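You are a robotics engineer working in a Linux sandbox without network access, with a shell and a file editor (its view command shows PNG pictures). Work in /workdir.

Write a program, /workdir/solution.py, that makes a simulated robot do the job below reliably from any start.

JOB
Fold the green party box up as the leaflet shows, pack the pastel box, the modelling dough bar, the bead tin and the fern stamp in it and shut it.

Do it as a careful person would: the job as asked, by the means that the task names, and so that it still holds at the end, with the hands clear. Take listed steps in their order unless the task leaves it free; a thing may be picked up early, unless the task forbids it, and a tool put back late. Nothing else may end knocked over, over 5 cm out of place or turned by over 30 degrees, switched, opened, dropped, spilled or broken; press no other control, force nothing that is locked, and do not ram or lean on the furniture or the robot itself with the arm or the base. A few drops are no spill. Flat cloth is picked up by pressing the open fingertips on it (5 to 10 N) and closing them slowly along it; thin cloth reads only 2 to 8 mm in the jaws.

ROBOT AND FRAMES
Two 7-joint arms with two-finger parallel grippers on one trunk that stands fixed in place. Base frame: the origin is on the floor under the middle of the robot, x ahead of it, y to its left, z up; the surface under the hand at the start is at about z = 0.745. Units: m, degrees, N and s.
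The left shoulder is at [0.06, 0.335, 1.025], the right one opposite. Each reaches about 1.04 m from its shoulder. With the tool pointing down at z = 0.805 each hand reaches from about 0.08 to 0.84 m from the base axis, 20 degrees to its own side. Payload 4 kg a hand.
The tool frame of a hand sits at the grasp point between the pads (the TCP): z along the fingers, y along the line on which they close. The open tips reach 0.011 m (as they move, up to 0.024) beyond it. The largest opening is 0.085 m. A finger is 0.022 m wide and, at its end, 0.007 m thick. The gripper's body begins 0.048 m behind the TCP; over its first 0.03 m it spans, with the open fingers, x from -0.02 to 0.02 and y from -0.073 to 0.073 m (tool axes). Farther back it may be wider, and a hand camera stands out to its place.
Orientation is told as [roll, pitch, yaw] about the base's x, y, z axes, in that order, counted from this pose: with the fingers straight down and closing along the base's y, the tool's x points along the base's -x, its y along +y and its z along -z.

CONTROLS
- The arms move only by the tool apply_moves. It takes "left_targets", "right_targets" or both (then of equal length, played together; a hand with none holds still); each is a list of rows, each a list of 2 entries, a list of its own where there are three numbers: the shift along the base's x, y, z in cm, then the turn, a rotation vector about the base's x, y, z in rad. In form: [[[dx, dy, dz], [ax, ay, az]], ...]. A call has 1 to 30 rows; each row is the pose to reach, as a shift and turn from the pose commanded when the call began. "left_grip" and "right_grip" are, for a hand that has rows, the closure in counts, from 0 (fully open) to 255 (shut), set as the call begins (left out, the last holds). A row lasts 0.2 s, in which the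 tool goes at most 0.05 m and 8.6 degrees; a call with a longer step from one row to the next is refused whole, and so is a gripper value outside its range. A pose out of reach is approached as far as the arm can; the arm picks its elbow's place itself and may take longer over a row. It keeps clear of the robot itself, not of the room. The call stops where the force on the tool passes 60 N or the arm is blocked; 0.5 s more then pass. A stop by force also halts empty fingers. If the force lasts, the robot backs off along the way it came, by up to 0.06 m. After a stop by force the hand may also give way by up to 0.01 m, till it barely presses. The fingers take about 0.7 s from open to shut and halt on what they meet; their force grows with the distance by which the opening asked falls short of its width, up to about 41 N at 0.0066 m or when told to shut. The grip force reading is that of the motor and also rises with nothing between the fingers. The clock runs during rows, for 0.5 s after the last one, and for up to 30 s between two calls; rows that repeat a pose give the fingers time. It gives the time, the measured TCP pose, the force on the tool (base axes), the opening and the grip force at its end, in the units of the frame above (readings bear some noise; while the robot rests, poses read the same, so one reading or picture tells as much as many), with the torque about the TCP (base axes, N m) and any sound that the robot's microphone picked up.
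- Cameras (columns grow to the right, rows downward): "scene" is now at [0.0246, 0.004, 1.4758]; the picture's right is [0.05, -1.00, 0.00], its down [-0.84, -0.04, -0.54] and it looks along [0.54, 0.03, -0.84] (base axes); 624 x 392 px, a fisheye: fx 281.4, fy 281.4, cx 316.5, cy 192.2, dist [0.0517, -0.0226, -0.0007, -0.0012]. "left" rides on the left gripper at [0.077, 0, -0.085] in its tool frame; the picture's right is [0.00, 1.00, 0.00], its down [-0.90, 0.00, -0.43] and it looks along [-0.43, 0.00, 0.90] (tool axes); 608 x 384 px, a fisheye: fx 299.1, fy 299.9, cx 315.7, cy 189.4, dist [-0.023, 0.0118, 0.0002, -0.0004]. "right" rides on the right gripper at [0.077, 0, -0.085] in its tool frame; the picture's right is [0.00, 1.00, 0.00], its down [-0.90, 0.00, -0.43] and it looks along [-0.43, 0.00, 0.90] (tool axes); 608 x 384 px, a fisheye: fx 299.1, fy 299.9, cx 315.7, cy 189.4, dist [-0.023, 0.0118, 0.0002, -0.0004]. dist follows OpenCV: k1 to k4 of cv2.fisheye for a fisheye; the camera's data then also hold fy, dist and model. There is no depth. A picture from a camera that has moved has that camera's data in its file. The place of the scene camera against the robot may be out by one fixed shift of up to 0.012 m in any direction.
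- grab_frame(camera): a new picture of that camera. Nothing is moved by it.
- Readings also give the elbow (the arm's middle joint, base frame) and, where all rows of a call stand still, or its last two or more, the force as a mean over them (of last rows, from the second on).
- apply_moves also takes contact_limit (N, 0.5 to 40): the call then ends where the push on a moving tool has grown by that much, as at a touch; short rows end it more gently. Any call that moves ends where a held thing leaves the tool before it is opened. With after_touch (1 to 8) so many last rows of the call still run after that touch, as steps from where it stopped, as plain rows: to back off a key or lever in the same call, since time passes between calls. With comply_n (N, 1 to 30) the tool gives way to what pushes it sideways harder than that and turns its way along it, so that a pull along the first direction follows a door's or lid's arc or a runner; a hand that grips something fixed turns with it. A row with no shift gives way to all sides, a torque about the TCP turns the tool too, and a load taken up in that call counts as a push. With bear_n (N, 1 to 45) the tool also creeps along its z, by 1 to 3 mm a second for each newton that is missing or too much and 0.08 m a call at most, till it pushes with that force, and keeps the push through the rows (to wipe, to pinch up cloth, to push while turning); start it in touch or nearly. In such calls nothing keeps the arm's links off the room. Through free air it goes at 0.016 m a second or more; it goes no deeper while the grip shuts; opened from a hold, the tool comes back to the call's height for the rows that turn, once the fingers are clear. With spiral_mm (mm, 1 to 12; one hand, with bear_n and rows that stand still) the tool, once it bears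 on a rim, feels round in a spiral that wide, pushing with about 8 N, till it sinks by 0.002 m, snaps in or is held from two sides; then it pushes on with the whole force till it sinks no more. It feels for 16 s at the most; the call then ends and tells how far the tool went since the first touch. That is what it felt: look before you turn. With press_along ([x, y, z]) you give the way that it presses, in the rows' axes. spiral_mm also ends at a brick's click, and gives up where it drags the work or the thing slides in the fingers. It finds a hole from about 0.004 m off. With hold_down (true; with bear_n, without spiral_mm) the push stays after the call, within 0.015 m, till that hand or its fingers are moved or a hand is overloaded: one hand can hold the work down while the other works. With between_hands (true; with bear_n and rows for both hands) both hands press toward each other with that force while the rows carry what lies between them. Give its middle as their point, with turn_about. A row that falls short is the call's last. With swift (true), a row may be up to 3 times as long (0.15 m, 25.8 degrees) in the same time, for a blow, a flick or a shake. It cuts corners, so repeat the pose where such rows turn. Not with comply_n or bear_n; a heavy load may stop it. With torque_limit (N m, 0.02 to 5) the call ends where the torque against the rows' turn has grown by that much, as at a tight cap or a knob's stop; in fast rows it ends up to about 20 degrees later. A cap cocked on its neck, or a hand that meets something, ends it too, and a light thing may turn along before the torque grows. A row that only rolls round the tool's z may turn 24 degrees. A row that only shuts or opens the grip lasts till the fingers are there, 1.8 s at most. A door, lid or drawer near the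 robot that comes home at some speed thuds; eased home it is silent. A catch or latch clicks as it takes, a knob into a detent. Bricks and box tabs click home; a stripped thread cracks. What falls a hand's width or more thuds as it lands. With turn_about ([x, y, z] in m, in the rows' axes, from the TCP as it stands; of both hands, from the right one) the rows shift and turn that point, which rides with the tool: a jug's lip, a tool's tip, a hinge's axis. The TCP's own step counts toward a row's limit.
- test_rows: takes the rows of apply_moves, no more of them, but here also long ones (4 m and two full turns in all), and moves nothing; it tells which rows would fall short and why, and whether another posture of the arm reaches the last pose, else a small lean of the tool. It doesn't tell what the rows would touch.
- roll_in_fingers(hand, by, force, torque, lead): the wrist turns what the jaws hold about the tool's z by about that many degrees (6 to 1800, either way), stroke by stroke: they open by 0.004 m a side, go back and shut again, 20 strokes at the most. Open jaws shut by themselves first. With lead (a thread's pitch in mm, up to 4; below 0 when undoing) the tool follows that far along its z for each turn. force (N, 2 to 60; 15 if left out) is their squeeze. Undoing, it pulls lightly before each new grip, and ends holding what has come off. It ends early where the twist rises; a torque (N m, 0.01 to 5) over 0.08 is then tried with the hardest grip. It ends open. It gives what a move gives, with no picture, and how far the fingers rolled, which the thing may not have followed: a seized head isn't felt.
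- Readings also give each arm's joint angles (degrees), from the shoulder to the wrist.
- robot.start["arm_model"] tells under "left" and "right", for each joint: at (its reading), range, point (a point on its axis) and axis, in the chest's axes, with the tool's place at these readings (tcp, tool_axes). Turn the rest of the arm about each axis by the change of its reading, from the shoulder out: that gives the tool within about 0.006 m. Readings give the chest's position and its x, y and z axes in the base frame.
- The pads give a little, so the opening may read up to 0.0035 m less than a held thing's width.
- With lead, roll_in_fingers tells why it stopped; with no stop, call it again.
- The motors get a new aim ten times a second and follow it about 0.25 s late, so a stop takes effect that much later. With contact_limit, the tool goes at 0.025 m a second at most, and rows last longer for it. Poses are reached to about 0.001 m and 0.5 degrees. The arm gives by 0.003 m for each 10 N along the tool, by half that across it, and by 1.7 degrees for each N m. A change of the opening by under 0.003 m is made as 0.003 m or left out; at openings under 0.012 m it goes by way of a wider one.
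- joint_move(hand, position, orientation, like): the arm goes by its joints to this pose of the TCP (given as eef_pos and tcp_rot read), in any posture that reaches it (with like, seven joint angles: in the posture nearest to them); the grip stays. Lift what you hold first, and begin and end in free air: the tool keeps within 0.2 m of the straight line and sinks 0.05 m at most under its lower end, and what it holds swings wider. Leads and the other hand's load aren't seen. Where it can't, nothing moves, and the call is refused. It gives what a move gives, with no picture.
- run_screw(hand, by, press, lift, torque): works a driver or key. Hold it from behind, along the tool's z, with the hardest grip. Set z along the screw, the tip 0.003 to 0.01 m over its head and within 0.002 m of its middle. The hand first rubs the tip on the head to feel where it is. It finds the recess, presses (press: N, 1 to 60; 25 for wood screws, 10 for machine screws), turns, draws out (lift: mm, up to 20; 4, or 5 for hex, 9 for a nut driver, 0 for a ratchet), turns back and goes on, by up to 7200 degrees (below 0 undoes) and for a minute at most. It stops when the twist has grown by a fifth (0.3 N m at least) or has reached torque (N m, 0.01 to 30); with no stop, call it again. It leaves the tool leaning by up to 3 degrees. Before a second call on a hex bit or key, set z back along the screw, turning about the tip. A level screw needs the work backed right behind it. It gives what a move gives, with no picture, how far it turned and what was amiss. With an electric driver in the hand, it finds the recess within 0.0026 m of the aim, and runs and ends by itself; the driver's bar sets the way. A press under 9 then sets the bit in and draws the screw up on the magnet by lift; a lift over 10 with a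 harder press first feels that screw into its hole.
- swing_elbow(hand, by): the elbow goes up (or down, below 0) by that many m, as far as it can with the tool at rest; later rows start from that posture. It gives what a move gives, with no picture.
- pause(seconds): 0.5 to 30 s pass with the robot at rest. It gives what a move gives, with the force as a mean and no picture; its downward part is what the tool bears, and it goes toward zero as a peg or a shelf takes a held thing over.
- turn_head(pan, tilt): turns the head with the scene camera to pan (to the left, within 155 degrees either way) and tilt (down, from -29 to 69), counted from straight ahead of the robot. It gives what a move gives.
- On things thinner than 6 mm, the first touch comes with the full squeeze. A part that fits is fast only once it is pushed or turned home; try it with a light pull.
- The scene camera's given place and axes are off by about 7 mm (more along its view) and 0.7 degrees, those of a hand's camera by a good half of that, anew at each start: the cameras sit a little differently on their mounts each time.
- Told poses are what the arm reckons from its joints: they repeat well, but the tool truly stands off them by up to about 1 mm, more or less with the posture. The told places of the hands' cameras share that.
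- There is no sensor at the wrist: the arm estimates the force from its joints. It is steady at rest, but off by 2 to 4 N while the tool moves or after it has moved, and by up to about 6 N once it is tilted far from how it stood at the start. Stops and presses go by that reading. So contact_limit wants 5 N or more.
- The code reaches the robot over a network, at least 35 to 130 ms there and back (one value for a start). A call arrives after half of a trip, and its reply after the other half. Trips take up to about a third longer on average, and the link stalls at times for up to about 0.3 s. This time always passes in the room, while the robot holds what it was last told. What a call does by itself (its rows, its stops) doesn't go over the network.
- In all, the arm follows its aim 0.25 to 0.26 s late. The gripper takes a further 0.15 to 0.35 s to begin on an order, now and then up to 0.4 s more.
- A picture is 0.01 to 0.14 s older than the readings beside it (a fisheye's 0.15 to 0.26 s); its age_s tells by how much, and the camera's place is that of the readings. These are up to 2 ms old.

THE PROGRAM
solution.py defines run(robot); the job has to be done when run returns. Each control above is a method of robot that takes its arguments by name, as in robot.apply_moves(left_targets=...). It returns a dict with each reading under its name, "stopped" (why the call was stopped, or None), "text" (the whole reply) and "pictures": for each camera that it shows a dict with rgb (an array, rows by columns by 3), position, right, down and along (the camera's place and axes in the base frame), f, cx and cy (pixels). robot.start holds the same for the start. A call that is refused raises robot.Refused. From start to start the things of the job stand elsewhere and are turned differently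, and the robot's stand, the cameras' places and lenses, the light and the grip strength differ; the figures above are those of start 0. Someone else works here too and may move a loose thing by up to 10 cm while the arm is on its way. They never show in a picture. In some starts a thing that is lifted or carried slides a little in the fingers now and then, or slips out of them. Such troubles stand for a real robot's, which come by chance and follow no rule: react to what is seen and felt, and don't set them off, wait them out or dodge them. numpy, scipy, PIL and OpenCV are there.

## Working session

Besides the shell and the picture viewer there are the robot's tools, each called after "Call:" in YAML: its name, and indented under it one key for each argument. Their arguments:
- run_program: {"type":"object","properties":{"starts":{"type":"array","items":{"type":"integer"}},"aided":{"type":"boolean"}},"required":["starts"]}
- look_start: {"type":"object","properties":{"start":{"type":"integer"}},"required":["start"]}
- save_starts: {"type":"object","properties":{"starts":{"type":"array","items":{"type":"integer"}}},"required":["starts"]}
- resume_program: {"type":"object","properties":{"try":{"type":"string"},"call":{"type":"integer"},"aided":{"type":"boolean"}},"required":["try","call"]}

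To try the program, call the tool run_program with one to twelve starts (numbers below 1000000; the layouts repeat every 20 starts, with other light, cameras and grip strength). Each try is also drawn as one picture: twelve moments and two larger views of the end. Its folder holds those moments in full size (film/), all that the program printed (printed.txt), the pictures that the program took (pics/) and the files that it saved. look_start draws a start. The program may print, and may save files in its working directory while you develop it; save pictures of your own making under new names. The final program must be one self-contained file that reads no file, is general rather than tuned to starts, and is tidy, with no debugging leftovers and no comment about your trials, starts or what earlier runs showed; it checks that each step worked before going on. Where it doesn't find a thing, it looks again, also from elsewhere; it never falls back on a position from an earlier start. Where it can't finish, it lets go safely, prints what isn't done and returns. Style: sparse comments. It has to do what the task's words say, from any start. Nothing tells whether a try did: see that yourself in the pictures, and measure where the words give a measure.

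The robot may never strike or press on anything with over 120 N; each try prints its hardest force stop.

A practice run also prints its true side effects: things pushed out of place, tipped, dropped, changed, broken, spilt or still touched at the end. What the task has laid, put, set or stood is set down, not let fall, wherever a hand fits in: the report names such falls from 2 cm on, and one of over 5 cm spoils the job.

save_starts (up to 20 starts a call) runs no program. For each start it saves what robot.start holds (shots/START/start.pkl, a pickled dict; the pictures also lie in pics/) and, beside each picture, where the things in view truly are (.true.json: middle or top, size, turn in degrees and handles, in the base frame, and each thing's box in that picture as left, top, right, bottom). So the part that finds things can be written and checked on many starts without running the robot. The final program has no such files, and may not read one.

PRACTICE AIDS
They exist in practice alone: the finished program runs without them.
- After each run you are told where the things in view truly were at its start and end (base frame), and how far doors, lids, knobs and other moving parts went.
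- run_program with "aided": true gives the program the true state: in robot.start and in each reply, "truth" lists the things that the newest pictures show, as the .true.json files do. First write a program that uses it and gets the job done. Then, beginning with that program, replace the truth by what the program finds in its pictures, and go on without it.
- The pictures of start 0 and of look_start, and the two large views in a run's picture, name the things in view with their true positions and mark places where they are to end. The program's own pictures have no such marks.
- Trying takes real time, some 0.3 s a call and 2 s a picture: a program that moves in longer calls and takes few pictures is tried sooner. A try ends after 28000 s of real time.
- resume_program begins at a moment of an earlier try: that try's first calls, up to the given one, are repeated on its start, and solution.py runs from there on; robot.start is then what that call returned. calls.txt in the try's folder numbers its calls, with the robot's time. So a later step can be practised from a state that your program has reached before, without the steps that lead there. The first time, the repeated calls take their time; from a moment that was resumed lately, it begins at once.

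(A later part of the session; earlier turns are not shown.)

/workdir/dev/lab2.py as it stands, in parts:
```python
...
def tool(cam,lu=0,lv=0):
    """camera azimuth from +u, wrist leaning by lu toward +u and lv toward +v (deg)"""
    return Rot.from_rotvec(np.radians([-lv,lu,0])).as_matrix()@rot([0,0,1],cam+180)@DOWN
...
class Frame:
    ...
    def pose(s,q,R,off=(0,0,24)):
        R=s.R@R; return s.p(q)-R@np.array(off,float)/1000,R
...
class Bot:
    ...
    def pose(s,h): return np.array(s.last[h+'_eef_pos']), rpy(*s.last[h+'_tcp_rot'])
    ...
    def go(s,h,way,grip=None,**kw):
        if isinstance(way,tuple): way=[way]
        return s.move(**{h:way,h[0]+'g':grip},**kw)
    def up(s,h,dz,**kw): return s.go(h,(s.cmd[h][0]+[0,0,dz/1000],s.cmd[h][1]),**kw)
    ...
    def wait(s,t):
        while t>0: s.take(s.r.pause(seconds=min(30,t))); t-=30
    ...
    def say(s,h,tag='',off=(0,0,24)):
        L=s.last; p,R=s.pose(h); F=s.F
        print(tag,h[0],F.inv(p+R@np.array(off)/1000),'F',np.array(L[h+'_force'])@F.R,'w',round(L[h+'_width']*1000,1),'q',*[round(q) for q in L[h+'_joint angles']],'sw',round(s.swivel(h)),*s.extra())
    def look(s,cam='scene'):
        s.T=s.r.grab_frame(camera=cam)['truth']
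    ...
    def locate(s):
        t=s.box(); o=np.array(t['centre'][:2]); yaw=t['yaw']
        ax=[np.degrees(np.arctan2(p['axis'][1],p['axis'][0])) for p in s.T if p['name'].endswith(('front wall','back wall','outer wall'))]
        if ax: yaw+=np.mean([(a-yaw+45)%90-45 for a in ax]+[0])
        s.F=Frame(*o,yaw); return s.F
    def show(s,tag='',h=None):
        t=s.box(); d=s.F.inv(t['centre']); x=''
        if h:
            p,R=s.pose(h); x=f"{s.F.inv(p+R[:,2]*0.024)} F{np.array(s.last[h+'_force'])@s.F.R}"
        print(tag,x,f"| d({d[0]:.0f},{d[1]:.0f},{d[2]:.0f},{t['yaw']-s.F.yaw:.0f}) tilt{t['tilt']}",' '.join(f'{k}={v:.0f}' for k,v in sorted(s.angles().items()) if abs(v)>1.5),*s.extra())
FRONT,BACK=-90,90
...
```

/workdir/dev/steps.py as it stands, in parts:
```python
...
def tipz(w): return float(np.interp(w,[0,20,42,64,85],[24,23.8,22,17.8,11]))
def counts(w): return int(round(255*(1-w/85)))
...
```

```bash
cd /workdir; cat dev/geo.py; cat dev/cam.py; tail -30 solution.py; ./L
```

```text
import sys,cv2
exec(open('/workdir/dev/lab2.py').read().replace("LOG=open('log.txt','w')","LOG=sys.stdout"))
from scipy.spatial import cKDTree
def sym(p): return p+[(-u,v) for u,v in p[::-1]]
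def mir(p): return [(-u,v) for u,v in p]
P={'base':(None,None,sym([(98.3,-61.5),(98.3,61.5)])),
 'F':('base',((0,-61.5),(-1,0)),sym([(95,-119.5),(95,-61.5)])),
 'B':('base',((0,61.5),(1,0)),sym([(95,61.5),(95,120.5)])),
 'L':('B',((0,120.5),(1,0)),sym([(87.3,120.5),(87.3,240.5)])),
 'T':('L',((0,240.5),(1,0)),sym([(82,240.5),(82,275),(77,287),(65,292)]))}
for s,k in(('r',1),('l',-1)):
    m=(lambda p:p) if k>0 else mir
    ear=[(95,64),(152,64),(152,101),(128,115),(95,117)]
    P[s+'be']=('B',((95*k,0),(0,-k)),m(ear)); P[s+'fe']=('F',((95*k,0),(0,-k)),m([(u,-v) for u,v in ear]))
    P[s+'o']=('base',((98.3*k,0),(0,-k)),m([(98.3,-61.5),(157.5,-61.5),(157.5,61.5),(98.3,61.5)]))
    P[s+'t']=(s+'o',((157.5*k,0),(0,-k)),m([(157.5,-58),(164.7,-58),(164.7,58),(157.5,58)]))
    P[s+'i']=(s+'t',((164.7*k,0),(0,-k)),m([(164.7,-58),(221,-55),(221,55),(164.7,58)]))
    P[s+'w']=('L',((87.3*k,0),(0,-k)),m([(87.3,122),(100,126),(112,136),(125,154),(136,175),(136,214),(87.3,231)]))
def frames(A):
    T={}
    for n,(par,h,poly) in P.items():
        if par is None: T[n]=(np.eye(3),np.array([0,0,1.5])); continue
        R,t=T[par]; o=np.array([*h[0],0.]); D=rot([*h[1],0],A.get(n,0))
        T[n]=(R@D,R@(o-D@o)+t)
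    return T
def box(x0,x1,y0,y1,z0,z1,d=3):
    g=np.stack(np.meshgrid(*[np.linspace(a,b,max(2,int((b-a)/d)+1)) for a,b in((x0,x1),(y0,y1),(z0,z1))]),-1).reshape(-1,3)
    return g[(g==g.min(0)).any(1)|(g==g.max(0)).any(1)]
def link(a,b,r,hx):
    return np.vstack([box(-hx,hx,y-r,y+r,z-r*.7,z+r*.7,4) for y,z in np.linspace(a,b,12)])
def tipz(w): return np.interp(w,[0,20,42,64,85],[24,23.8,22,17.8,11])
def gripper(w):
    t=tipz(w); h=w/2; parts={}
    ky,kz=np.interp(w,[0,42,85],[56,62,63]),np.interp(w,[0,42,85],[-66,-72,-78])
    for k in(1,-1):
        f=lambda g:g*[1,k,1]
        parts['pad%+d'%k]=f(box(-11,11,h,h+6.5,t-37,t,2))
        parts['fing%+d'%k]=f(np.vstack([box(-8,8,h+6.5,h+13,t-40,t-6),box(-13,13,h+2,h+31,t-54,t-44)]))
        parts['knu%+d'%k]=f(np.vstack([link((h+25,t-50),(ky,kz),7,13),link((h+7,t-48),(12,-75),5,13),link((ky,kz),(32,-90),7,13),link(((h+7)*.7+3.6,(t-48)*.7-22),(12,-75),5,19)]))
    a=np.linspace(0,6.28,48)
    cyl=lambda r,z0,z1:np.array([(r*np.cos(q),r*np.sin(q),z) for q in a for z in np.arange(z0,z1,6)])
    parts['palm']=box(-19,19,-36,36,-95,-50,5)
    parts['body']=np.vstack([cyl(37,-150,-95),cyl(47,-330,-150)])
    parts['cam']=np.vstack([box(66,96,-14,14,-116,-87),box(36,70,-12,12,-125,-112)]); parts['block']=box(-57,-32,-16,16,-135,-84)
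    return parts
def world(pose,w): return {n:g@pose[1].T+pose[0] for n,g in gripper(w).items()}
def bp(q,R,off=(0,0,24)): return np.array(q,float)-R@np.array(off,float),R
def pdist(pts,poly):
    poly=np.array(poly,float); q=pts[:,:2]; d=np.full(len(q),1e9); ins=np.zeros(len(q),bool)
    for a,b in zip(poly,np.roll(poly,-1,0)):
        e=b-a; t=np.clip((q-a)@e/(e@e),0,1); d=np.minimum(d,np.linalg.norm(q-a-t[:,None]*e,axis=1))
        ins^=((a[1]>q[:,1])!=(b[1]>q[:,1]))&(q[:,0]<a[0]+(q[:,1]-a[1])*e[0]/(e[1]+1e-12))
    z=np.abs(pts[:,2])-1.5
    return np.where(ins,z,np.hypot(d,np.maximum(z,0)))
FR=[Frame(.45,.13,-90),Frame(.45,.25,-90),Frame(.45,.33,-75)]
def chk(tag,A,lim=6,sw=40,**hands):
    T=frames(A); out=[]; W={}
    for h,(pose,w) in hands.items():
        W[h]=world(pose,w); s=[]
        for n,(R,t) in T.items():
            d={k:pdist((g-t)@R,P[n][2]).min() for k,g in W[h].items()}
            s+=[f'{n}/{k}:{v:.0f}' for k,v in d.items() if v<lim and not(n=='base' and k[:3] in('pad','fin'))]
        s+=[f'table/{k}:{g[:,2].min():.0f}' for k,g in W[h].items() if g[:,2].min()<lim+3 and k[:3] not in('pad','fin')]
        for F in FR:
            wp=(F.p(pose[0]),F.R@pose[1]); q,_=posture(h,wp,sw); n=np.linalg.norm(wp[0]-.3095*wp[1][:,2]-shoulder(h))
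            if n>.728 or q[3]>142 or q[5]>113 or abs(q[6])>170: s.append(f'[y{F.o[1]} d={n:.3f} q4={q[3]:.0f} q6={q[5]:.0f} q7={q[6]:.0f}]')
        out.append(h[0]+': '+' '.join(s))
    if len(W)==2:
        a,b=[np.vstack(list(x.values())) for x in W.values()]; out.append('hands %.0f'%cKDTree(a).query(b)[0].min())
    print(tag,'|',' | '.join(out))
def draw(A,views=((0,89),(0,5),(90,5),(-35,30)),s=1.1,size=400,centre=(0,0,70),**hands):
    T=frames(A); ims=[]
    for az,el in views:
        V=(rot([0,0,1],az)@rot([1,0,0],90-el)).T; im=np.full((size,size,3),255,np.uint8)
        pr=lambda X:(((X-centre)@V.T)[:,:2]*[s,-s]+size/2).astype(np.int32)
        for (h,(pose,w)),c in zip(hands.items(),((200,60,60),(60,60,200))):
            for g in world(pose,w).values():
                for x,y in pr(g):
                    if 0<=x<size and 0<=y<size: im[y,x]=c
        for n,(R,t) in T.items(): cv2.polylines(im,[pr(np.c_[P[n][2],np.zeros(len(P[n][2]))]@R.T+t)],True,(0,140,0),1,cv2.LINE_AA)
        ims.append(im)
    return np.hstack(ims)
S=(-11,0,24); O=(0,0,11)
import numpy as np, json, cv2
from PIL import Image
def load(path):
    c=json.load(open(path+'.json')); c={k:(np.array(v) if isinstance(v,list) else v) for k,v in c.items()}
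    c['rgb']=np.array(Image.open(path+'.png').convert('RGB')); return c
def project(c,P):
    d=np.asarray(P,float)-c['position']
    x=d@c['right']; y=d@c['down']; z=d@c['along']
    r=np.hypot(x,y)+1e-12; t=np.arctan2(r,z); k=c['dist']; t2=t*t
    td=t*(1+t2*(k[0]+t2*(k[1]+t2*(k[2]+t2*k[3]))))
    return np.stack([c['cx']+c['f']*td*x/r, c['cy']+c['fy']*td*y/r],-1)
def side(b,h,wait=3):
    k=-SIDE[h]; F=b.F
    def fing(u,z,w,lean,y):
        R=tool(FRONT,k*lean); return F.pose((k*u,0,z),R,(0,np.sign(R[0,1])*k*y,tipz(w)))
    b.go(h,F.pose((k*190,0,140),tool(FRONT,k*6)),grip=128); b.look(h); F=b.locate()
    at=prise(b,h,FRONT,(k*161,0),(k,0),60,4.5,52)
    rad=lambda t:np.interp(t,[3,24],[117,112])
    arc=lambda t:at(rad(t)*cos(t)+1.5*sin(t)-62.7,rad(t)*sin(t))
    b.go(h,[arc(t) for t in range(3,46,4)],step=10); b.show(44,h)
    b.go(h,[arc(t) for t in range(48,86,4)],step=12); b.show(84,h)
    b.go(h,[arc(t) for t in range(78,40,-6)],step=15); b.show('down',h)
    w=55; back=lambda u,z,lean=15:fing(u,z,w,lean,-w/2-6.5)
    b.go(h,[back(160,125,6),back(215,110,6),back(215,62,10)],grip=counts(w),step=20); b.show('under',h)
    for way in([(195,62),(165,80),(135,92)],[(112,88),(97,84),(84,80)],[(76,72)],[(73,64)],[(72,58)]):
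        b.go(h,[back(*x) for x in way],step=8); b.show(way[-1],h)
    b.wait(wait); b.go(h,[back(72,70,18),back(70,84,24)],step=8); b.show('unload',h)
    outer=lambda u,z,w,lean:fing(u,z,w,lean,w/2)
    b.go(h,[outer(120,52,55,30),outer(101.5,48,55,30)],step=6); b.show('catch',h)
    for z,w,lean in((44,50,22),(34,46,15),(26,36,8),(20,26,4),(18,17,0)):
        b.go(h,outer(101,z,w,lean),grip=counts(w),step=4); b.show('z%d w%d'%(z,w),h)
        if np.linalg.norm(b.last[h+'_force'])>18:
            b.go(h,[b.cmd[h]]*3,grip=counts(55)); return b.up(h,100,step=10)
    b.go(h,[outer(100,18,10,0)]*2,grip=255); b.show('shut',h); b.say(h)
    b.go(h,outer(100,13,10,0),step=2); b.show('down',h); b.say(h)
    b.go(h,[outer(100,13,10,0)]*2,grip=counts(30)); b.show('open',h)
    b.up(h,100,step=15); b.show('up',h)
def run(robot):
    b=Bot(robot); b.look(); F=b.locate(); b.show()
    side(b,'right')
    b.look(); b.look('left'); b.look('right');b.show()
/workdir/runs/031_start19/
  | d(0,0,1,-0) tilt0 B=81 F=81 rbe=86
table r [227.1   0.1   1.1] F [-0.6 -1.   3.7] w 42.0 q 1 67 -65 90 63 61 109 sw 57
push r [219.8  -0.2   0.8] F [ 9.5 -1.1  4.4] w 43.3 q 2 67 -64 89 62 62 109 sw 57
L 59.08274032608996
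52 [177.1  -0.   47.1] F[ 5.8 -3.   3.5] | d(0,0,1,-0) tilt0 B=81 F=81 rbe=86 rfe=84 ri=34 rt=18
rest [206.6  -0.3   6.4] F[ 0.1 -0.7  1.1] | d(0,0,1,-0) tilt0 B=81 F=81 rfe=84 ri=13 rt=4
44 [159.8  -0.   77.4] F[ 2.2 -0.3 -0.3] | d(0,0,1,-0) tilt0 B=81 F=81 rbe=86 rfe=84 ri=26 ro=26 rt=13
84 [ 90.4   0.  112.4] F[ 1.7 -0.7  1.1] | d(0,0,1,-0) tilt0 B=81 F=81 rbe=86 rfe=84 ri=25 ro=66 rt=13
down [160.8  -0.5  75.4] F[-0.8 -1.5  2.3] | d(0,0,1,-0) tilt0 B=81 F=81 rbe=86 rfe=84 ri=15 ro=36 rt=6
under [247.6  -0.3  52. ] F[ 0.3 -0.   0.8] | d(0,0,1,-0) tilt0 B=81 F=81 ri=14 ro=30 rt=5
(135, 92) [166.2  -0.5  79.6] F[2.2 0.7 0.2] | d(0,0,1,-0) tilt0 B=81 F=81 rbe=86 rfe=84 ri=18 ro=62 rt=8
(84, 80) [115.7   0.5  68.6] F[3.5 0.2 2. ] | d(0,0,1,-0) tilt0 B=80 F=80 rbe=96 rfe=95 ri=22 ro=91 rt=12
(76, 72) [105.8   0.5  63.8] F[ 1.1 -0.5  6.5] | d(0,0,1,-0) tilt0 B=80 F=80 rbe=101 rfe=101 ri=31 ro=92 rt=22
(73, 64) [103.1   0.5  55.3] F[1.4 1.  7.4] | d(0,0,1,-0) tilt0 B=80 F=80 rbe=101 rfe=101 ri=30 ro=92 rt=52
(72, 58) [101.1   0.5  50.4] F[ 0.6 -1.2  7.4] | d(0,0,1,-0) tilt0 B=80 F=80 rbe=101 rfe=101 ri=29 ro=92 rt=68
unload [99.7 -0.3 67.2] F[-0.5 -0.9 -0.2] | d(0,0,1,-0) tilt0 B=80 F=80 rbe=88 rfe=88 ri=17 ro=85 rt=46
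catch [74.6 -0.4 58.6] F[-0.9 -0.1  1.2] | d(0,0,1,-0) tilt0 B=80 F=80 rbe=92 rfe=92 ri=21 ro=90 rt=55
z44 w50 [76.5  0.1 51.4] F[-0.5  0.7  3.8] | d(0,0,1,-0) tilt0 B=80 F=80 rbe=90 rfe=90 ri=28 ro=87 rt=66
z34 w46 [77.6 -0.7 39.7] F[ 1.  -1.   3.9] | d(0,0,1,-0) tilt0 B=80 F=80 rbe=93 rfe=93 ri=44 ro=89 rt=69
z26 w36 [82.  -0.3 29.8] F[ 0.2 -0.8  5.6] | d(0,0,1,-0) tilt0 B=81 F=81 rbe=92 rfe=92 ri=75 ro=90 rt=64
z20 w26 [87.2  0.4 24.6] F[-0.9  0.8  7.4] | d(0,0,1,-0) tilt0 B=81 F=81 rbe=89 rfe=89 ri=94 ro=89 rt=62
z18 w17 [93.8 -0.  20.5] F[ 1.  -2.2  7.1] | d(0,0,1,-0) tilt0 B=82 F=82 rbe=90 rfe=90 ri=114 ro=90 rt=63
shut [94.9 -0.5 18.6] F[-0.8 -1.5  0.4] | d(0,0,1,-0) tilt0 B=82 F=82 rbe=90 rfe=90 ri=118 ro=90 rt=62
 r [94.9 -0.5 18.6] F [-0.8 -1.5  0.4] w 9.2 q 21 68 -61 71 58 72 108 sw 55
down [94.9 -0.5 18.6] F[ 0.4 -3.8  8.1] | d(0,0,1,-0) tilt0 B=82 F=82 rbe=90 rfe=90 ri=118 ro=90 rt=62
 r [94.9 -0.5 18.6] F [ 0.4 -3.8  8.1] w 9.2 q 21 68 -61 71 58 72 108 sw 55
open [95.3 -0.4 18.2] F[-1.9 -0.9  1.5] | d(0,0,1,-0) tilt0 B=82 F=82 rbe=89 rfe=89 ri=107 ro=89 rt=59
up [ 95.6  -0.1 114.3] F[ 0.8 -0.4 -0.7] | d(0,0,1,-0) tilt0 B=81 F=81 rbe=86 rfe=84 ri=65 rt=38
  | d(0,0,1,-0) tilt0 B=81 F=81 rbe=86 rfe=84 ri=65 rt=38
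```

```bash
cd /workdir; cat runs/031_start19/calls.txt | tail -42 | cut -c1-150
```

```text
97 267.3 s apply_moves
98 269.8 s apply_moves
99 273.4 s apply_moves
100 273.6 s grab_frame
101 275.9 s apply_moves
102 277.8 s apply_moves
103 279.1 s apply_moves
104 283.5 s apply_moves
105 285.5 s apply_moves
106 288.3 s apply_moves
107 288.4 s grab_frame
108 290.8 s apply_moves
109 290.9 s grab_frame
110 292.7 s apply_moves
111 294.0 s apply_moves
112 296.0 s apply_moves
113 299.7 s apply_moves
114 302.1 s apply_moves
115 305.1 s apply_moves
116 307.9 s apply_moves
117 309.9 s apply_moves
118 312.4 s apply_moves
119 315.6 s apply_moves
120 317.6 s apply_moves
121 318.7 s apply_moves
122 319.7 s apply_moves
123 320.6 s apply_moves
124 324.2 s pause
125 325.7 s apply_moves
126 327.8 s apply_moves
127 329.3 s apply_moves
128 330.6 s apply_moves
129 331.8 s apply_moves
130 332.9 s apply_moves
131 334.5 s apply_moves
132 335.5 s apply_moves
133 336.8 s apply_moves
134 339.4 s apply_moves
135 341.4 s apply_moves
136 341.6 s grab_frame
137 341.7 s grab_frame
138 341.9 s grab_frame
```

```bash
cd /workdir; cat dev/lab2.py dev/steps.py > solution.py; cat >> solution.py <<'E'
def run(robot):
    b=Bot(robot); h='right'; k=1; b.look(h); F=b.locate(); b.show('start',h)
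    def fing(u,z,w,lean,y):
        R=tool(FRONT,k*lean); return F.pose((k*u,0,z),R,(0,np.sign(R[0,1])*k*y,tipz(w)))
    w=55; back=lambda u,z,lean=15:fing(u,z,w,lean,-w/2-6.5)
    for way in([(78,76)],[(76,68)],[(75,62)],[(75,58)],[(75,54)],[(75,51)],[(75,48)]):
        b.go(h,[back(*x) for x in way],step=8); b.show(way[-1],h)
    b.wait(5); b.show('held',h); b.go(h,[back(73,66,18),back(70,80,24)],step=8); b.show('unload',h)
    outer=lambda u,z,w,lean:fing(u,z,w,lean,w/2)
    b.go(h,[outer(120,52,55,30),outer(101.5,48,55,30)],step=6); b.show('catch',h)
    for z,w,lean in((44,50,22),(34,46,15),(26,36,8),(22,26,4),(20,20,0),(20,16,0),(20,12,0)):
        b.go(h,outer(101,z,w,lean),grip=counts(w),step=4); b.show('z%d w%d'%(z,w),h)
    b.go(h,[outer(100,20,10,0)]*2,grip=255); b.show('shut',h); b.say(h)
    b.go(h,[outer(100,20,10,0)]*2,grip=counts(30)); b.show('open',h)
    b.up(h,100,step=15); b.show('up',h); b.look(h); b.show()
E
```

```text
(no output)
```

Call:
resume_program:
  try: "031_start19"
  call: 120
  aided: true

```text
start 19: the program ran to its end; ended at 353 s after 23 calls; force stops 0; side effects: party box is still touched; picture: runs/032_start19/film.png
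truly, at the start (base frame, m): green party box middle [0.453, 0.192, 0.746], turned -84.0 degrees; pastel box middle [0.511, -0.138, 0.762], turned -13.0 degrees; green party box inside top [0.457, 0.193, 0.748], turned -84.0 degrees; modelling dough bar middle [0.599, -0.16, 0.763], turned -20.0 degrees; bead tin middle [0.483, -0.226, 0.762], turned -21.0 degrees; fern stamp middle [0.572, -0.252, 0.763], turned -10.0 degrees; green party box right back ear middle [0.555, 0.08, 0.746], turned to 0.0 degrees (shut 90.0, open 0.0); green party box back wall middle [0.543, 0.202, 0.746], turned to -0.0 degrees (shut 90.0, open 0.0); green party box right outer wall middle [0.467, 0.065, 0.746], turned to 0.0 degrees (shut 90.0, open 0.0); green party box right wall top middle [0.471, 0.032, 0.746], turned to 0.0 degrees (shut 90.0, open 0.0); green party box right lid wing middle [0.645, 0.104, 0.746], turned to 0.0 degrees (shut 90.0, open 0.0); green party box lid middle [0.632, 0.212, 0.746], turned to -0.0 degrees (shut 90.0, open 0.0); green party box right inner wall middle [0.474, 0.0, 0.746], turned to 0.0 degrees (shut 90.0, open 0.0); green party box right front ear middle [0.377, 0.061, 0.746], turned to -0.0 degrees (shut 90.0, open 0.0); green party box front wall middle [0.363, 0.182, 0.746], turned to 0.0 degrees (shut 90.0, open 0.0); green party box left back ear middle [0.528, 0.324, 0.746], turned to 0.0 degrees (shut 90.0, open 0.0)
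truly, at the end (base frame, m): green party box middle [0.458, 0.191, 0.746], turned -82.0 degrees; pastel box middle [0.511, -0.138, 0.762], turned -13.0 degrees; green party box inside top [0.462, 0.192, 0.748], turned -82.0 degrees; modelling dough bar middle [0.599, -0.16, 0.763], turned -20.0 degrees; bead tin middle [0.483, -0.226, 0.762], turned -21.0 degrees; fern stamp middle [0.572, -0.252, 0.763], turned -10.0 degrees; green party box right inner wall middle [0.476, 0.07, 0.827], turned to 24.9 degrees (shut 90.0, open 0.0); green party box back wall middle [0.525, 0.201, 0.776], turned to 79.7 degrees (shut 90.0, open 0.0); green party box left outer wall middle [0.44, 0.318, 0.747], turned to 0.1 degrees (shut 90.0, open 0.0); green party box right lid wing middle [0.556, 0.096, 0.865], turned to 1.3 degrees (shut 90.0, open 0.0); green party box front wall middle [0.392, 0.182, 0.775], turned to 79.4 degrees (shut 90.0, open 0.0); green party box right wall top middle [0.478, 0.059, 0.797], turned to 34.3 degrees (shut 90.0, open 0.0); green party box left back ear middle [0.507, 0.322, 0.774], turned to -0.7 degrees (shut 90.0, open 0.0); green party box left front ear middle [0.374, 0.302, 0.774], turned to -1.0 degrees (shut 90.0, open 0.0); green party box right front ear middle [0.433, 0.089, 0.779], turned to 83.6 degrees (shut 90.0, open 0.0); green party box right back ear middle [0.512, 0.101, 0.779], turned to 85.8 degrees (shut 90.0, open 0.0)
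truly, parts that move: green party box right back ear turns from 90 (shut) to 0 (open) degrees: 0 at the start, 0 to 107.6 on the way, 85.8 at the end; green party box back wall turns from 90 (shut) to 0 (open) degrees: -0 at the start, -0 to 80.7 on the way, 79.7 at the end; green party box right outer wall turns from 90 (shut) to 0 (open) degrees: 0 at the start, 0 to 93.1 on the way, 89.5 at the end; green party box right wall top turns from 90 (shut) to 0 (open) degrees: 0 at the start, 0 to 65.1 on the way, 34.3 at the end; green party box right lid wing turns from 90 (shut) to 0 (open) degrees: 0 at the start, 0 to 1.3 on the way, 1.3 at the end; green party box lid turns from 90 (shut) to 0 (open) degrees: -0 at the start, -0 to 0.3 on the way, 0.3 at the end; green party box right inner wall turns from 90 (shut) to 0 (open) degrees: 0 at the start, 0 to 46.6 on the way, 24.9 at the end; green party box right front ear turns from 90 (shut) to 0 (open) degrees: -0 at the start, -0 to 106.6 on the way, 83.6 at the end
```

```bash
cd /workdir; ./L | sed 's/| d(.*tilt0/|/'
```

```text
/workdir/runs/032_start19/
start [116.    0.5  68.3] F[3.5 0.2 2. ] | B=80 F=80 rbe=96 rfe=95 ri=22 ro=91 rt=12
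(78, 76) [108.5   0.3  65.9] F[ 1.4 -0.6  5.6] | B=80 F=80 rbe=101 rfe=101 ri=28 ro=92 rt=17
(76, 68) [105.3  -0.2  59.4] F[ 1.5 -0.5  8.7] | B=80 F=80 rbe=101 rfe=101 ri=27 ro=92 rt=21
(75, 62) [104.1  -0.2  53.1] F[ 0.3 -0.1 10.1] | B=80 F=80 rbe=102 rfe=102 ri=29 ro=92 rt=24
(75, 58) [104.7  -0.   48.1] F[ 0.1 -0.1  8.4] | B=80 F=80 rbe=102 rfe=102 ri=25 ro=92 rt=22
(75, 54) [105.   -0.2  44.4] F[0.6 0.4 9.2] | B=80 F=80 rbe=102 rfe=102 ri=27 ro=92 rt=23
(75, 51) [104.2  -0.3  42.3] F[ 1.5 -0.3  9.9] | B=80 F=80 rbe=102 rfe=102 ri=28 ro=92 rt=25
(75, 48) [104.   -0.4  39.5] F[-0.  -0.2  9.2] | B=80 F=80 rbe=102 rfe=102 ri=28 ro=92 rt=29
held [104.2  -0.5  39.1] F[-0.1  0.1  8.8] | B=80 F=80 rbe=102 rfe=102 ri=28 ro=92 rt=29
unload [99.1 -0.7 61.9] F[1.3 1.  2. ] | B=80 F=79 rbe=100 rfe=100 ri=19 ro=92 rt=22
catch [75.7 -0.3 58. ] F[4.9 1.5 2.4] | B=80 F=79 rbe=108 rfe=107 ri=25 ro=93 rt=29
z44 w50 [75.3 -0.6 52.1] F[2.1 1.4 6. ] | B=80 F=79 rbe=106 rfe=106 ri=29 ro=93 rt=40
z34 w46 [76.5 -0.2 43.4] F[ 2.2 -0.9 12.3] | B=79 F=79 rbe=106 rfe=105 ri=29 ro=93 rt=65
z26 w36 [84.5  0.4 34.6] F[ 4.3 -2.7  9.7] | B=79 F=79 rbe=104 rfe=103 ri=21 ro=93 rt=62
z22 w26 [88.4  1.  31.5] F[ 5.4 -2.9 17.8] | B=79 F=79 rbe=106 rfe=105 ri=29 ro=93 rt=65
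z20 w20 [90.3  1.1 29.5] F[ 5.9 -3.8 18.6] | B=79 F=79 rbe=105 rfe=104 ri=43 ro=93 rt=59
z20 w16 [90.2  1.  28.7] F[ 0.6 -1.  16.8] | B=79 F=79 rbe=104 rfe=103 ri=45 ro=93 rt=58
z20 w12 [90.9  1.  28.7] F[-1.7 -0.4 16.5] | B=79 F=79 rbe=103 rfe=102 ri=46 ro=92 rt=59
shut [92.2  1.  28.2] F[ 0.1 -0.7 16. ] | B=79 F=79 rbe=99 rfe=98 ri=46 ro=91 rt=61
 r [92.2  1.  28.2] F [ 0.1 -0.7 16. ] w 35.1 q 21 67 -61 70 58 73 108 sw 55
  (left the tool)
open [92.5  0.5 24.9] F[-0.1 -0.6 11.2] | B=80 F=79 rbe=94 rfe=94 ri=47 ro=90 rt=65
up [ 96.4  -0.  118. ] F[-1.1 -0.6  1. ] | B=80 F=79 rbe=86 rfe=84 ri=25 rt=34
  | B=80 F=79 rbe=86 rfe=84 ri=25 rt=34
```

```bash
cd /workdir; ls runs/032_start19/film runs/032_start19/pics | head -40
```

```text
runs/032_start19/film:
00_286s.png
01_286s.png
02_302s.png
03_302s.png
04_302s.png
05_319s.png
06_319s.png
07_337s.png
08_337s.png
09_337s.png
10_353s.png
11_353s.png

runs/032_start19/pics:
156_right.json
156_right.png
180_right.json
180_right.png
```

View /workdir/runs/032_start19/film.png

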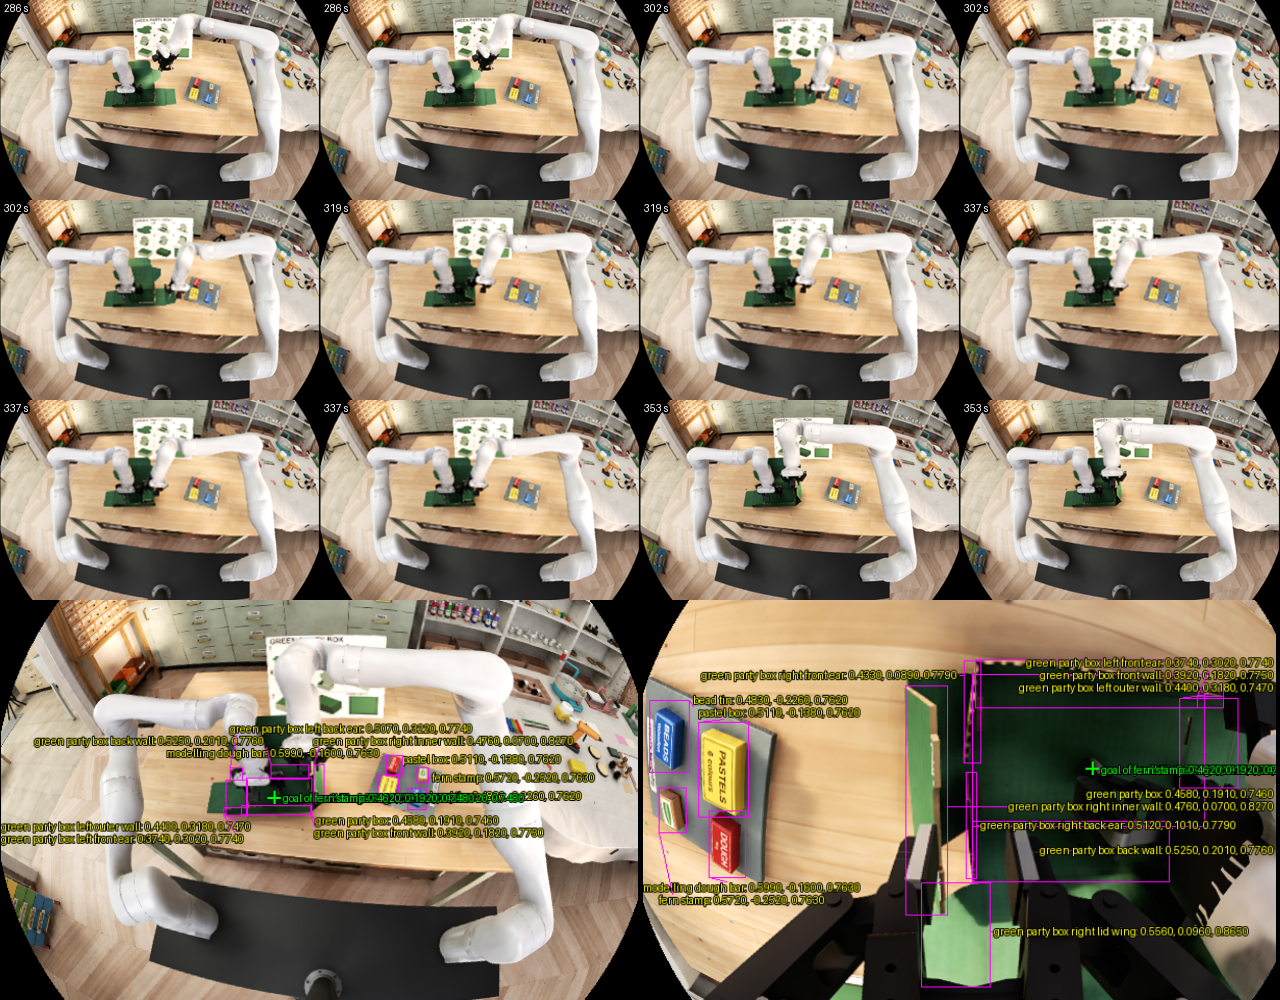

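```bash
cd /workdir; cat dev/lab2.py dev/steps.py > solution.py; cat >> solution.py <<'E'
def run(robot):
    b=Bot(robot); h='right'; k=1; b.look(h); F=b.locate(); b.show('start',h)
    def fing(u,z,w,lean,y):
        R=tool(FRONT,k*lean); return F.pose((k*u,0,z),R,(0,np.sign(R[0,1])*k*y,tipz(w)))
    shut=lambda u,z,lean=15:fing(u,z,0,lean,-6.5)
    b.go(h,[fing(190,125,42,6,21),shut(215,120,6)],step=20); b.go(h,[shut(215,120,6),shut(215,62,10)],grip=255,step=20); b.show('under',h)
    for way in([(195,62),(165,80),(135,92)],[(112,88),(97,84),(86,80)],[(83,74,10)],[(82,68,5)],[(81,64,0)],[(81,61,0)],[(81,58,0)],[(81,55,0)],[(81,52,0)]):
        b.go(h,[shut(*x) for x in way],step=8); b.show(way[-1],h)
        if b.last[h+'_force'][2]>30: break
    b.wait(5); b.show('held',h); b.go(h,[shut(81,66,0),shut(85,82,10),shut(115,95),shut(150,90),shut(185,80)],step=10); b.show('free',h)
    w=55; back=lambda u,z,lean=15:fing(u,z,w,lean,-w/2-6.5)
    b.go(h,[back(170,85,20)],grip=counts(w),step=20)
    b.go(h,[back(135,88,24),back(100,90,24),back(70,84,24)],step=12); b.show('again',h)
    outer=lambda u,z,w,lean:fing(u,z,w,lean,w/2)
    b.go(h,[outer(120,52,55,30),outer(101.5,48,55,30)],step=6); b.show('catch',h)
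    for z,w,lean in((44,50,22),(34,46,15),(26,36,8),(22,26,4),(20,20,0),(20,16,0),(20,12,0)):
        b.go(h,outer(101,z,w,lean),grip=counts(w),step=4); b.show('z%d w%d'%(z,w),h)
    b.go(h,[outer(100,20,10,0)]*2,grip=255); b.show('shut',h); b.say(h)
    b.go(h,[outer(100,20,10,0)]*2,grip=counts(30)); b.show('open',h)
    b.up(h,100,step=15); b.show('up',h); b.look(h); b.show()
E
```

```text
(no output)
```

Call:
resume_program:
  try: "031_start19"
  call: 117
  aided: true

```text
start 19: the program ran to its end; ended at 358 s after 29 calls; force stops 0; side effects: party box is still touched; picture: runs/033_start19/film.png
truly, at the start (base frame, m): green party box middle [0.453, 0.192, 0.746], turned -84.0 degrees; pastel box middle [0.511, -0.138, 0.762], turned -13.0 degrees; green party box inside top [0.457, 0.193, 0.748], turned -84.0 degrees; modelling dough bar middle [0.599, -0.16, 0.763], turned -20.0 degrees; bead tin middle [0.483, -0.226, 0.762], turned -21.0 degrees; fern stamp middle [0.572, -0.252, 0.763], turned -10.0 degrees; green party box right back ear middle [0.555, 0.08, 0.746], turned to 0.0 degrees (shut 90.0, open 0.0); green party box back wall middle [0.543, 0.202, 0.746], turned to -0.0 degrees (shut 90.0, open 0.0); green party box right outer wall middle [0.467, 0.065, 0.746], turned to 0.0 degrees (shut 90.0, open 0.0); green party box right wall top middle [0.471, 0.032, 0.746], turned to 0.0 degrees (shut 90.0, open 0.0); green party box right lid wing middle [0.645, 0.104, 0.746], turned to 0.0 degrees (shut 90.0, open 0.0); green party box lid middle [0.632, 0.212, 0.746], turned to -0.0 degrees (shut 90.0, open 0.0); green party box right inner wall middle [0.474, 0.0, 0.746], turned to 0.0 degrees (shut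 90.0, open 0.0); green party box right front ear middle [0.377, 0.061, 0.746], turned to -0.0 degrees (shut 90.0, open 0.0); green party box front wall middle [0.363, 0.182, 0.746], turned to 0.0 degrees (shut 90.0, open 0.0); green party box left back ear middle [0.528, 0.324, 0.746], turned to 0.0 degrees (shut 90.0, open 0.0)
truly, at the end (base frame, m): green party box middle [0.459, 0.187, 0.746], turned -81.0 degrees; pastel box middle [0.511, -0.138, 0.762], turned -13.0 degrees; green party box inside top [0.463, 0.188, 0.748], turned -81.0 degrees; modelling dough bar middle [0.599, -0.16, 0.763], turned -20.0 degrees; bead tin middle [0.483, -0.226, 0.762], turned -21.0 degrees; fern stamp middle [0.572, -0.252, 0.763], turned -10.0 degrees; green party box back wall middle [0.524, 0.197, 0.776], turned to 80.7 degrees (shut 90.0, open 0.0); green party box right inner wall middle [0.475, 0.081, 0.81], turned to 64.0 degrees (shut 90.0, open 0.0); green party box left outer wall middle [0.44, 0.314, 0.747], turned to 0.1 degrees (shut 90.0, open 0.0); green party box right lid wing middle [0.554, 0.091, 0.865], turned to 1.2 degrees (shut 90.0, open 0.0); green party box front wall middle [0.394, 0.177, 0.775], turned to 81.1 degrees (shut 90.0, open 0.0); green party box left back ear middle [0.506, 0.318, 0.774], turned to -0.7 degrees (shut 90.0, open 0.0); green party box right wall top middle [0.479, 0.054, 0.796], turned to 42.6 degrees (shut 90.0, open 0.0); green party box left front ear middle [0.375, 0.298, 0.774], turned to -1.0 degrees (shut 90.0, open 0.0); green party box left wall top middle [0.435, 0.346, 0.747], turned to -0.0 degrees (shut 90.0, open 0.0); green party box right front ear middle [0.435, 0.085, 0.779], turned to 83.7 degrees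 (shut 90.0, open 0.0)
truly, parts that move: green party box right back ear turns from 90 (shut) to 0 (open) degrees: 0 at the start, 0 to 105.6 on the way, 89.3 at the end; green party box back wall turns from 90 (shut) to 0 (open) degrees: -0 at the start, -0 to 82.9 on the way, 80.7 at the end; green party box right outer wall turns from 90 (shut) to 0 (open) degrees: 0 at the start, 0 to 92.7 on the way, 88.8 at the end; green party box right wall top turns from 90 (shut) to 0 (open) degrees: 0 at the start, 0 to 76.3 on the way, 42.6 at the end; green party box right lid wing turns from 90 (shut) to 0 (open) degrees: 0 at the start, 0 to 1.3 on the way, 1.2 at the end; green party box lid turns from 90 (shut) to 0 (open) degrees: -0 at the start, -0 to 0.3 on the way, 0.3 at the end; green party box right inner wall turns from 90 (shut) to 0 (open) degrees: 0 at the start, 0 to 113.1 on the way, 64 at the end; green party box right front ear turns from 90 (shut) to 0 (open) degrees: -0 at the start, -0 to 105 on the way, 83.7 at the end
```

```bash
cd /workdir; ./L | sed 's/| d(.*tilt0/|/'
```

```text
/workdir/runs/033_start19/
start [161.1  -0.6  75.2] F[-0.8 -1.5  2.3] | B=81 F=81 rbe=86 rfe=84 ri=15 ro=36 rt=6
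under [221.3   0.5  60.9] F[-0.5 -0.2  2.2] | B=81 F=81 ri=14 ro=30 rt=5
(135, 92) [141.8   0.4  91.3] F[ 0.8 -0.8 -0.2] | B=81 F=81 rbe=86 rfe=84 ri=18 ro=61 rt=8
(86, 80) [92.8  0.5 79.3] F[3.6 0.4 2.4] | B=80 F=80 rbe=94 rfe=94 ri=20 ro=91 rt=11
(83, 74, 10) [89.   0.8 76.7] F[3.7 0.2 5.1] | B=80 F=80 rbe=105 rfe=104 ri=25 ro=93 rt=16
(82, 68, 5) [87.   1.  73.5] F[ 1.7 -0.9  8.4] | B=80 F=80 rbe=106 rfe=105 ri=30 ro=93 rt=24
(81, 64, 0) [86.2  1.5 70.2] F[0.9 0.9 8.7] | B=80 F=80 rbe=100 rfe=100 ri=30 ro=92 rt=38
(81, 61, 0) [85.3  1.2 67.2] F[-0.1 -1.7  8.7] | B=80 F=80 rbe=94 rfe=94 ri=29 ro=91 rt=52
(81, 58, 0) [84.9  1.4 65.9] F[ 0.2 -1.6 10.6] | B=80 F=80 rbe=94 rfe=95 ri=29 ro=91 rt=59
(81, 55, 0) [84.3  1.4 64.2] F[ 0.6 -1.3 13.2] | B=80 F=80 rbe=96 rfe=96 ri=27 ro=91 rt=65
(81, 52, 0) [83.6  1.4 63.6] F[ 0.7 -2.  17. ] | B=81 F=81 rbe=97 rfe=97 ri=26 ro=91 rt=69
held [83.7  1.3 62.3] F[ 0.2 -1.3 15.7] | B=82 F=82 rbe=98 rfe=98 ri=23 ro=91 rt=76
free [191.1   0.7  78.9] F[-1.9 -0.5  0.5] | B=81 F=81 ri=14 ro=51 rt=42
again [99.   0.3 66.7] F[1.  1.1 1.4] | B=80 F=80 rbe=88 rfe=88 ri=16 ro=83 rt=52
catch [75.6  0.3 58.5] F[1.1 1.7 1.6] | B=80 F=80 rbe=89 rfe=89 ri=19 ro=88 rt=59
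z44 w50 [76.7  0.4 51.3] F[-0.8 -0.7  3.3] | B=80 F=80 rbe=89 rfe=89 ri=27 ro=87 rt=68
z34 w46 [78.1  0.4 40. ] F[-0.3  0.5  4.6] | B=81 F=81 rbe=92 rfe=92 ri=43 ro=88 rt=71
z26 w36 [82.9  0.4 29.6] F[-0.9 -0.2  4.6] | B=81 F=81 rbe=89 rfe=89 ri=71 ro=88 rt=68
z22 w26 [87.7  0.2 24.5] F[-2.7 -1.5  6.3] | B=81 F=81 rbe=89 rfe=89 ri=92 ro=89 rt=65
  (left the tool)
z20 w20 [90.9  0.1 21.2] F[ 0.4 -1.7  2.6] | B=82 F=82 rbe=90 rfe=90 ri=100 ro=89 rt=65
z20 w16 [92.4  0.3 20.4] F[ 0.1 -0.3  2.1] | B=82 F=82 rbe=89 rfe=89 ri=104 ro=89 rt=65
z20 w12 [94.6  0.5 20. ] F[-0.9 -0.6  1.4] | B=83 F=82 rbe=90 rfe=90 ri=109 ro=90 rt=66
shut [95.1  0.5 20.2] F[ 1.8 -0.2  1. ] | B=83 F=83 rbe=90 rfe=90 ri=113 ro=90 rt=67
 r [95.1  0.5 20.2] F [ 1.8 -0.2  1. ] w 9.2 q 21 68 -61 70 58 73 108 sw 55
open [94.3  0.  21.1] F[-0.7 -0.4  1.3] | B=83 F=83 rbe=89 rfe=89 ri=99 ro=89 rt=64
up [ 94.7  -0.  120.8] F[-2.3 -0.9 -1.4] | B=81 F=81 rfe=84 ri=64 rt=43
  | B=81 F=81 rfe=84 ri=64 rt=43
```

```bash
cd /workdir; cat dev/lab2.py dev/steps.py > solution.py; cat >> solution.py <<'E'
def run(robot):
    b=Bot(robot); h='right'; k=1; b.look(h); F=b.locate(); b.show('start',h)
    def fing(u,z,w,lean,y):
        R=tool(FRONT,k*lean); return F.pose((k*u,0,z),R,(0,np.sign(R[0,1])*k*y,tipz(w)))
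    w=25; inn=lambda u,z,lean=35:fing(u,z,w,lean,-w/2)
    b.go(h,[fing(190,125,42,6,21),inn(215,120,10)],step=20); b.go(h,[inn(222,110,20),inn(222,60,25)],grip=counts(w),step=20); b.show('under',h)
    for way in([(200,60,30),(170,78),(140,88)],[(117,85),(102,82),(92,79)],[(84,73)],[(80,65)],[(79,58)]):
        b.go(h,[inn(*x) for x in way],step=8); b.show(way[-1],h)
    outer=lambda u,z,w,lean:fing(u,z,w,lean,w/2)
    for z,w,lean in((40,25,30),(36,25,25),(33,22,18),(30,19,12),(26,15,4),(20,12,0),(12,12,0)):
        b.go(h,outer(100.3,z,w,lean),grip=counts(w),step=4); b.show('z%d w%d'%(z,w),h); b.say(h)
        if b.last[h+'_force'][2]>35: break
    b.go(h,[b.cmd[h]]*2,grip=255); b.show('shut',h); b.say(h)
    b.go(h,[b.cmd[h]]*2,grip=counts(30)); b.show('open',h)
    b.up(h,100,step=15); b.show('up',h); b.look(h); b.show()
E
```

```text
(no output)
```

Call:
resume_program:
  try: "031_start19"
  call: 117
  aided: true

```text
start 19: the program ran to its end; ended at 336 s after 19 calls; force stops 0; side effects: party box is still touched; picture: runs/034_start19/film.png
truly, at the start (base frame, m): green party box middle [0.453, 0.192, 0.746], turned -84.0 degrees; pastel box middle [0.511, -0.138, 0.762], turned -13.0 degrees; green party box inside top [0.457, 0.193, 0.748], turned -84.0 degrees; modelling dough bar middle [0.599, -0.16, 0.763], turned -20.0 degrees; bead tin middle [0.483, -0.226, 0.762], turned -21.0 degrees; fern stamp middle [0.572, -0.252, 0.763], turned -10.0 degrees; green party box right back ear middle [0.555, 0.08, 0.746], turned to 0.0 degrees (shut 90.0, open 0.0); green party box back wall middle [0.543, 0.202, 0.746], turned to -0.0 degrees (shut 90.0, open 0.0); green party box right outer wall middle [0.467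, 0.065, 0.746], turned to 0.0 degrees (shut 90.0, open 0.0); green party box right wall top middle [0.471, 0.032, 0.746], turned to 0.0 degrees (shut 90.0, open 0.0); green party box right lid wing middle [0.645, 0.104, 0.746], turned to 0.0 degrees (shut 90.0, open 0.0); green party box lid middle [0.632, 0.212, 0.746], turned to -0.0 degrees (shut 90.0, open 0.0); green party box right inner wall middle [0.474, 0.0, 0.746], turned to 0.0 degrees (shut 90.0, open 0.0); green party box right front ear middle [0.377, 0.061, 0.746], turned to -0.0 degrees (shut 90.0, open 0.0); green party box front wall middle [0.363, 0.182, 0.746], turned to 0.0 degrees (shut 90.0, open 0.0); green party box left back ear middle [0.528, 0.324, 0.746], turned to 0.0 degrees (shut 90.0, open 0.0)
truly, at the end (base frame, m): green party box middle [0.458, 0.191, 0.746], turned -82.0 degrees; pastel box middle [0.511, -0.138, 0.762], turned -13.0 degrees; green party box inside top [0.462, 0.192, 0.748], turned -82.0 degrees; modelling dough bar middle [0.599, -0.16, 0.763], turned -20.0 degrees; bead tin middle [0.483, -0.226, 0.762], turned -21.0 degrees; fern stamp middle [0.572, -0.252, 0.763], turned -10.0 degrees; green party box right inner wall middle [0.475, 0.081, 0.813], turned to 65.6 degrees (shut 90.0, open 0.0); green party box back wall middle [0.524, 0.201, 0.776], turned to 80.7 degrees (shut 90.0, open 0.0); green party box right lid wing middle [0.554, 0.095, 0.865], turned to 1.3 degrees (shut 90.0, open 0.0); green party box left outer wall middle [0.44, 0.318, 0.747], turned to 0.1 degrees (shut 90.0, open 0.0); green party box front wall middle [0.393, 0.182, 0.775], turned to 81.1 degrees (shut 90.0, open 0.0); green party box right wall top middle [0.478, 0.057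, 0.796], turned to 33.8 degrees (shut 90.0, open 0.0); green party box left back ear middle [0.506, 0.322, 0.774], turned to -0.7 degrees (shut 90.0, open 0.0); green party box left front ear middle [0.375, 0.303, 0.774], turned to -1.1 degrees (shut 90.0, open 0.0); green party box right front ear middle [0.434, 0.089, 0.779], turned to 83.7 degrees (shut 90.0, open 0.0); green party box right back ear middle [0.511, 0.101, 0.779], turned to 85.8 degrees (shut 90.0, open 0.0)
truly, parts that move: green party box right back ear turns from 90 (shut) to 0 (open) degrees: 0 at the start, 0 to 106.3 on the way, 85.8 at the end; green party box back wall turns from 90 (shut) to 0 (open) degrees: -0 at the start, -0 to 82.3 on the way, 80.7 at the end; green party box right outer wall turns from 90 (shut) to 0 (open) degrees: 0 at the start, 0 to 92.9 on the way, 89.5 at the end; green party box right wall top turns from 90 (shut) to 0 (open) degrees: 0 at the start, 0 to 67.4 on the way, 33.8 at the end; green party box right lid wing turns from 90 (shut) to 0 (open) degrees: 0 at the start, 0 to 1.3 on the way, 1.3 at the end; green party box lid turns from 90 (shut) to 0 (open) degrees: -0 at the start, -0 to 0.3 on the way, 0.3 at the end; green party box right inner wall turns from 90 (shut) to 0 (open) degrees: 0 at the start, 0 to 120 on the way, 65.6 at the end; green party box right front ear turns from 90 (shut) to 0 (open) degrees: -0 at the start, -0 to 105.8 on the way, 83.7 at the end
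```

```bash
cd /workdir; ./L | sed 's/| d(.*tilt0/|/'
```

```text
/workdir/runs/034_start19/
start [161.1  -0.6  75.2] F[-0.8 -1.5  2.3] | B=81 F=81 rbe=86 rfe=84 ri=15 ro=36 rt=6
under [232.8   0.7  55. ] F[-1.2  0.3  2.1] | B=81 F=81 ri=14 ro=30 rt=5
(140, 88) [150.    0.9  81.2] F[ 1.7 -0.2 -1.6] | B=81 F=81 rbe=86 rfe=84 ri=18 ro=60 rt=8
(92, 79) [102.4   0.5  72.7] F[3.5 0.2 2.5] | B=80 F=80 rbe=91 rfe=91 ri=21 ro=90 rt=12
(84, 73) [94.3  0.5 69. ] F[ 2.8 -0.6  6.2] | B=80 F=80 rbe=106 rfe=106 ri=29 ro=93 rt=19
(80, 65) [88.5  0.5 61.3] F[1.6 1.3 7.2] | B=80 F=80 rbe=106 rfe=105 ri=30 ro=93 rt=44
(79, 58) [87.2  0.6 54.4] F[1.4 1.8 7.2] | B=80 F=80 rbe=101 rfe=100 ri=29 ro=92 rt=67
z40 w25 [87.8  0.5 53.6] F[ 2.3 -1.4 12.2] | B=80 F=80 rbe=100 rfe=100 ri=34 ro=92 rt=67
 r [87.8  0.5 53.6] F [ 2.3 -1.4 12.2] w 26.0 q -4 72 -74 91 59 45 113 sw 67
z36 w25 [86.4  0.5 46.1] F[0.3 0.4 8.9] | B=80 F=80 rbe=96 rfe=96 ri=67 ro=91 rt=61
 r [86.4  0.5 46.1] F [0.3 0.4 8.9] w 25.6 q 0 70 -72 88 59 49 111 sw 64
z33 w22 [87.7  0.2 41.2] F[-0.6 -0.8  8.1] | B=80 F=80 rbe=93 rfe=93 ri=86 ro=90 rt=58
 r [87.7  0.2 41.2] F [-0.6 -0.8  8.1] w 23.2 q 6 68 -69 84 58 55 110 sw 61
z30 w19 [89.   0.4 38.4] F[-0.  -0.8  9.6] | B=80 F=80 rbe=92 rfe=92 ri=97 ro=90 rt=57
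 r [89.   0.4 38.4] F [-0.  -0.8  9.6] w 20.4 q 11 67 -66 80 58 61 109 sw 59
z26 w15 [91.1  0.7 35.3] F[ 1.  -1.  13.5] | B=81 F=81 rbe=90 rfe=90 ri=105 ro=89 rt=58
 r [91.1  0.7 35.3] F [ 1.  -1.  13.5] w 17.2 q 18 66 -63 73 57 69 109 sw 56
z20 w12 [92.2  1.1 31.1] F[ 3.4 -1.5 18.4] | B=81 F=81 rbe=89 rfe=89 ri=110 ro=89 rt=59
 r [92.2  1.1 31.1] F [ 3.4 -1.5 18.4] w 14.8 q 21 67 -61 70 57 73 108 sw 55
z12 w12 [93.   1.1 17.2] F[-0.3 -0.4  7.9] | B=82 F=82 rbe=90 rfe=90 ri=115 ro=90 rt=60
 r [93.   1.1 17.2] F [-0.3 -0.4  7.9] w 12.7 q 21 68 -60 70 58 72 108 sw 54
shut [94.9  0.5 13.7] F[ 1.8 -0.4  3.8] | B=82 F=82 rbe=90 rfe=90 ri=120 ro=90 rt=60
 r [94.9  0.5 13.7] F [ 1.8 -0.4  3.8] w 9.2 q 21 68 -60 70 58 72 108 sw 55
open [94.7  0.2 13.7] F[-0.5  0.3  1.5] | B=82 F=82 rbe=90 rfe=90 ri=112 ro=90 rt=55
up [ 95.   -0.2 113. ] F[ 0.3  0.2 -1.7] | B=81 F=81 rbe=86 rfe=84 ri=66 rt=34
  | B=81 F=81 rbe=86 rfe=84 ri=66 rt=34
```

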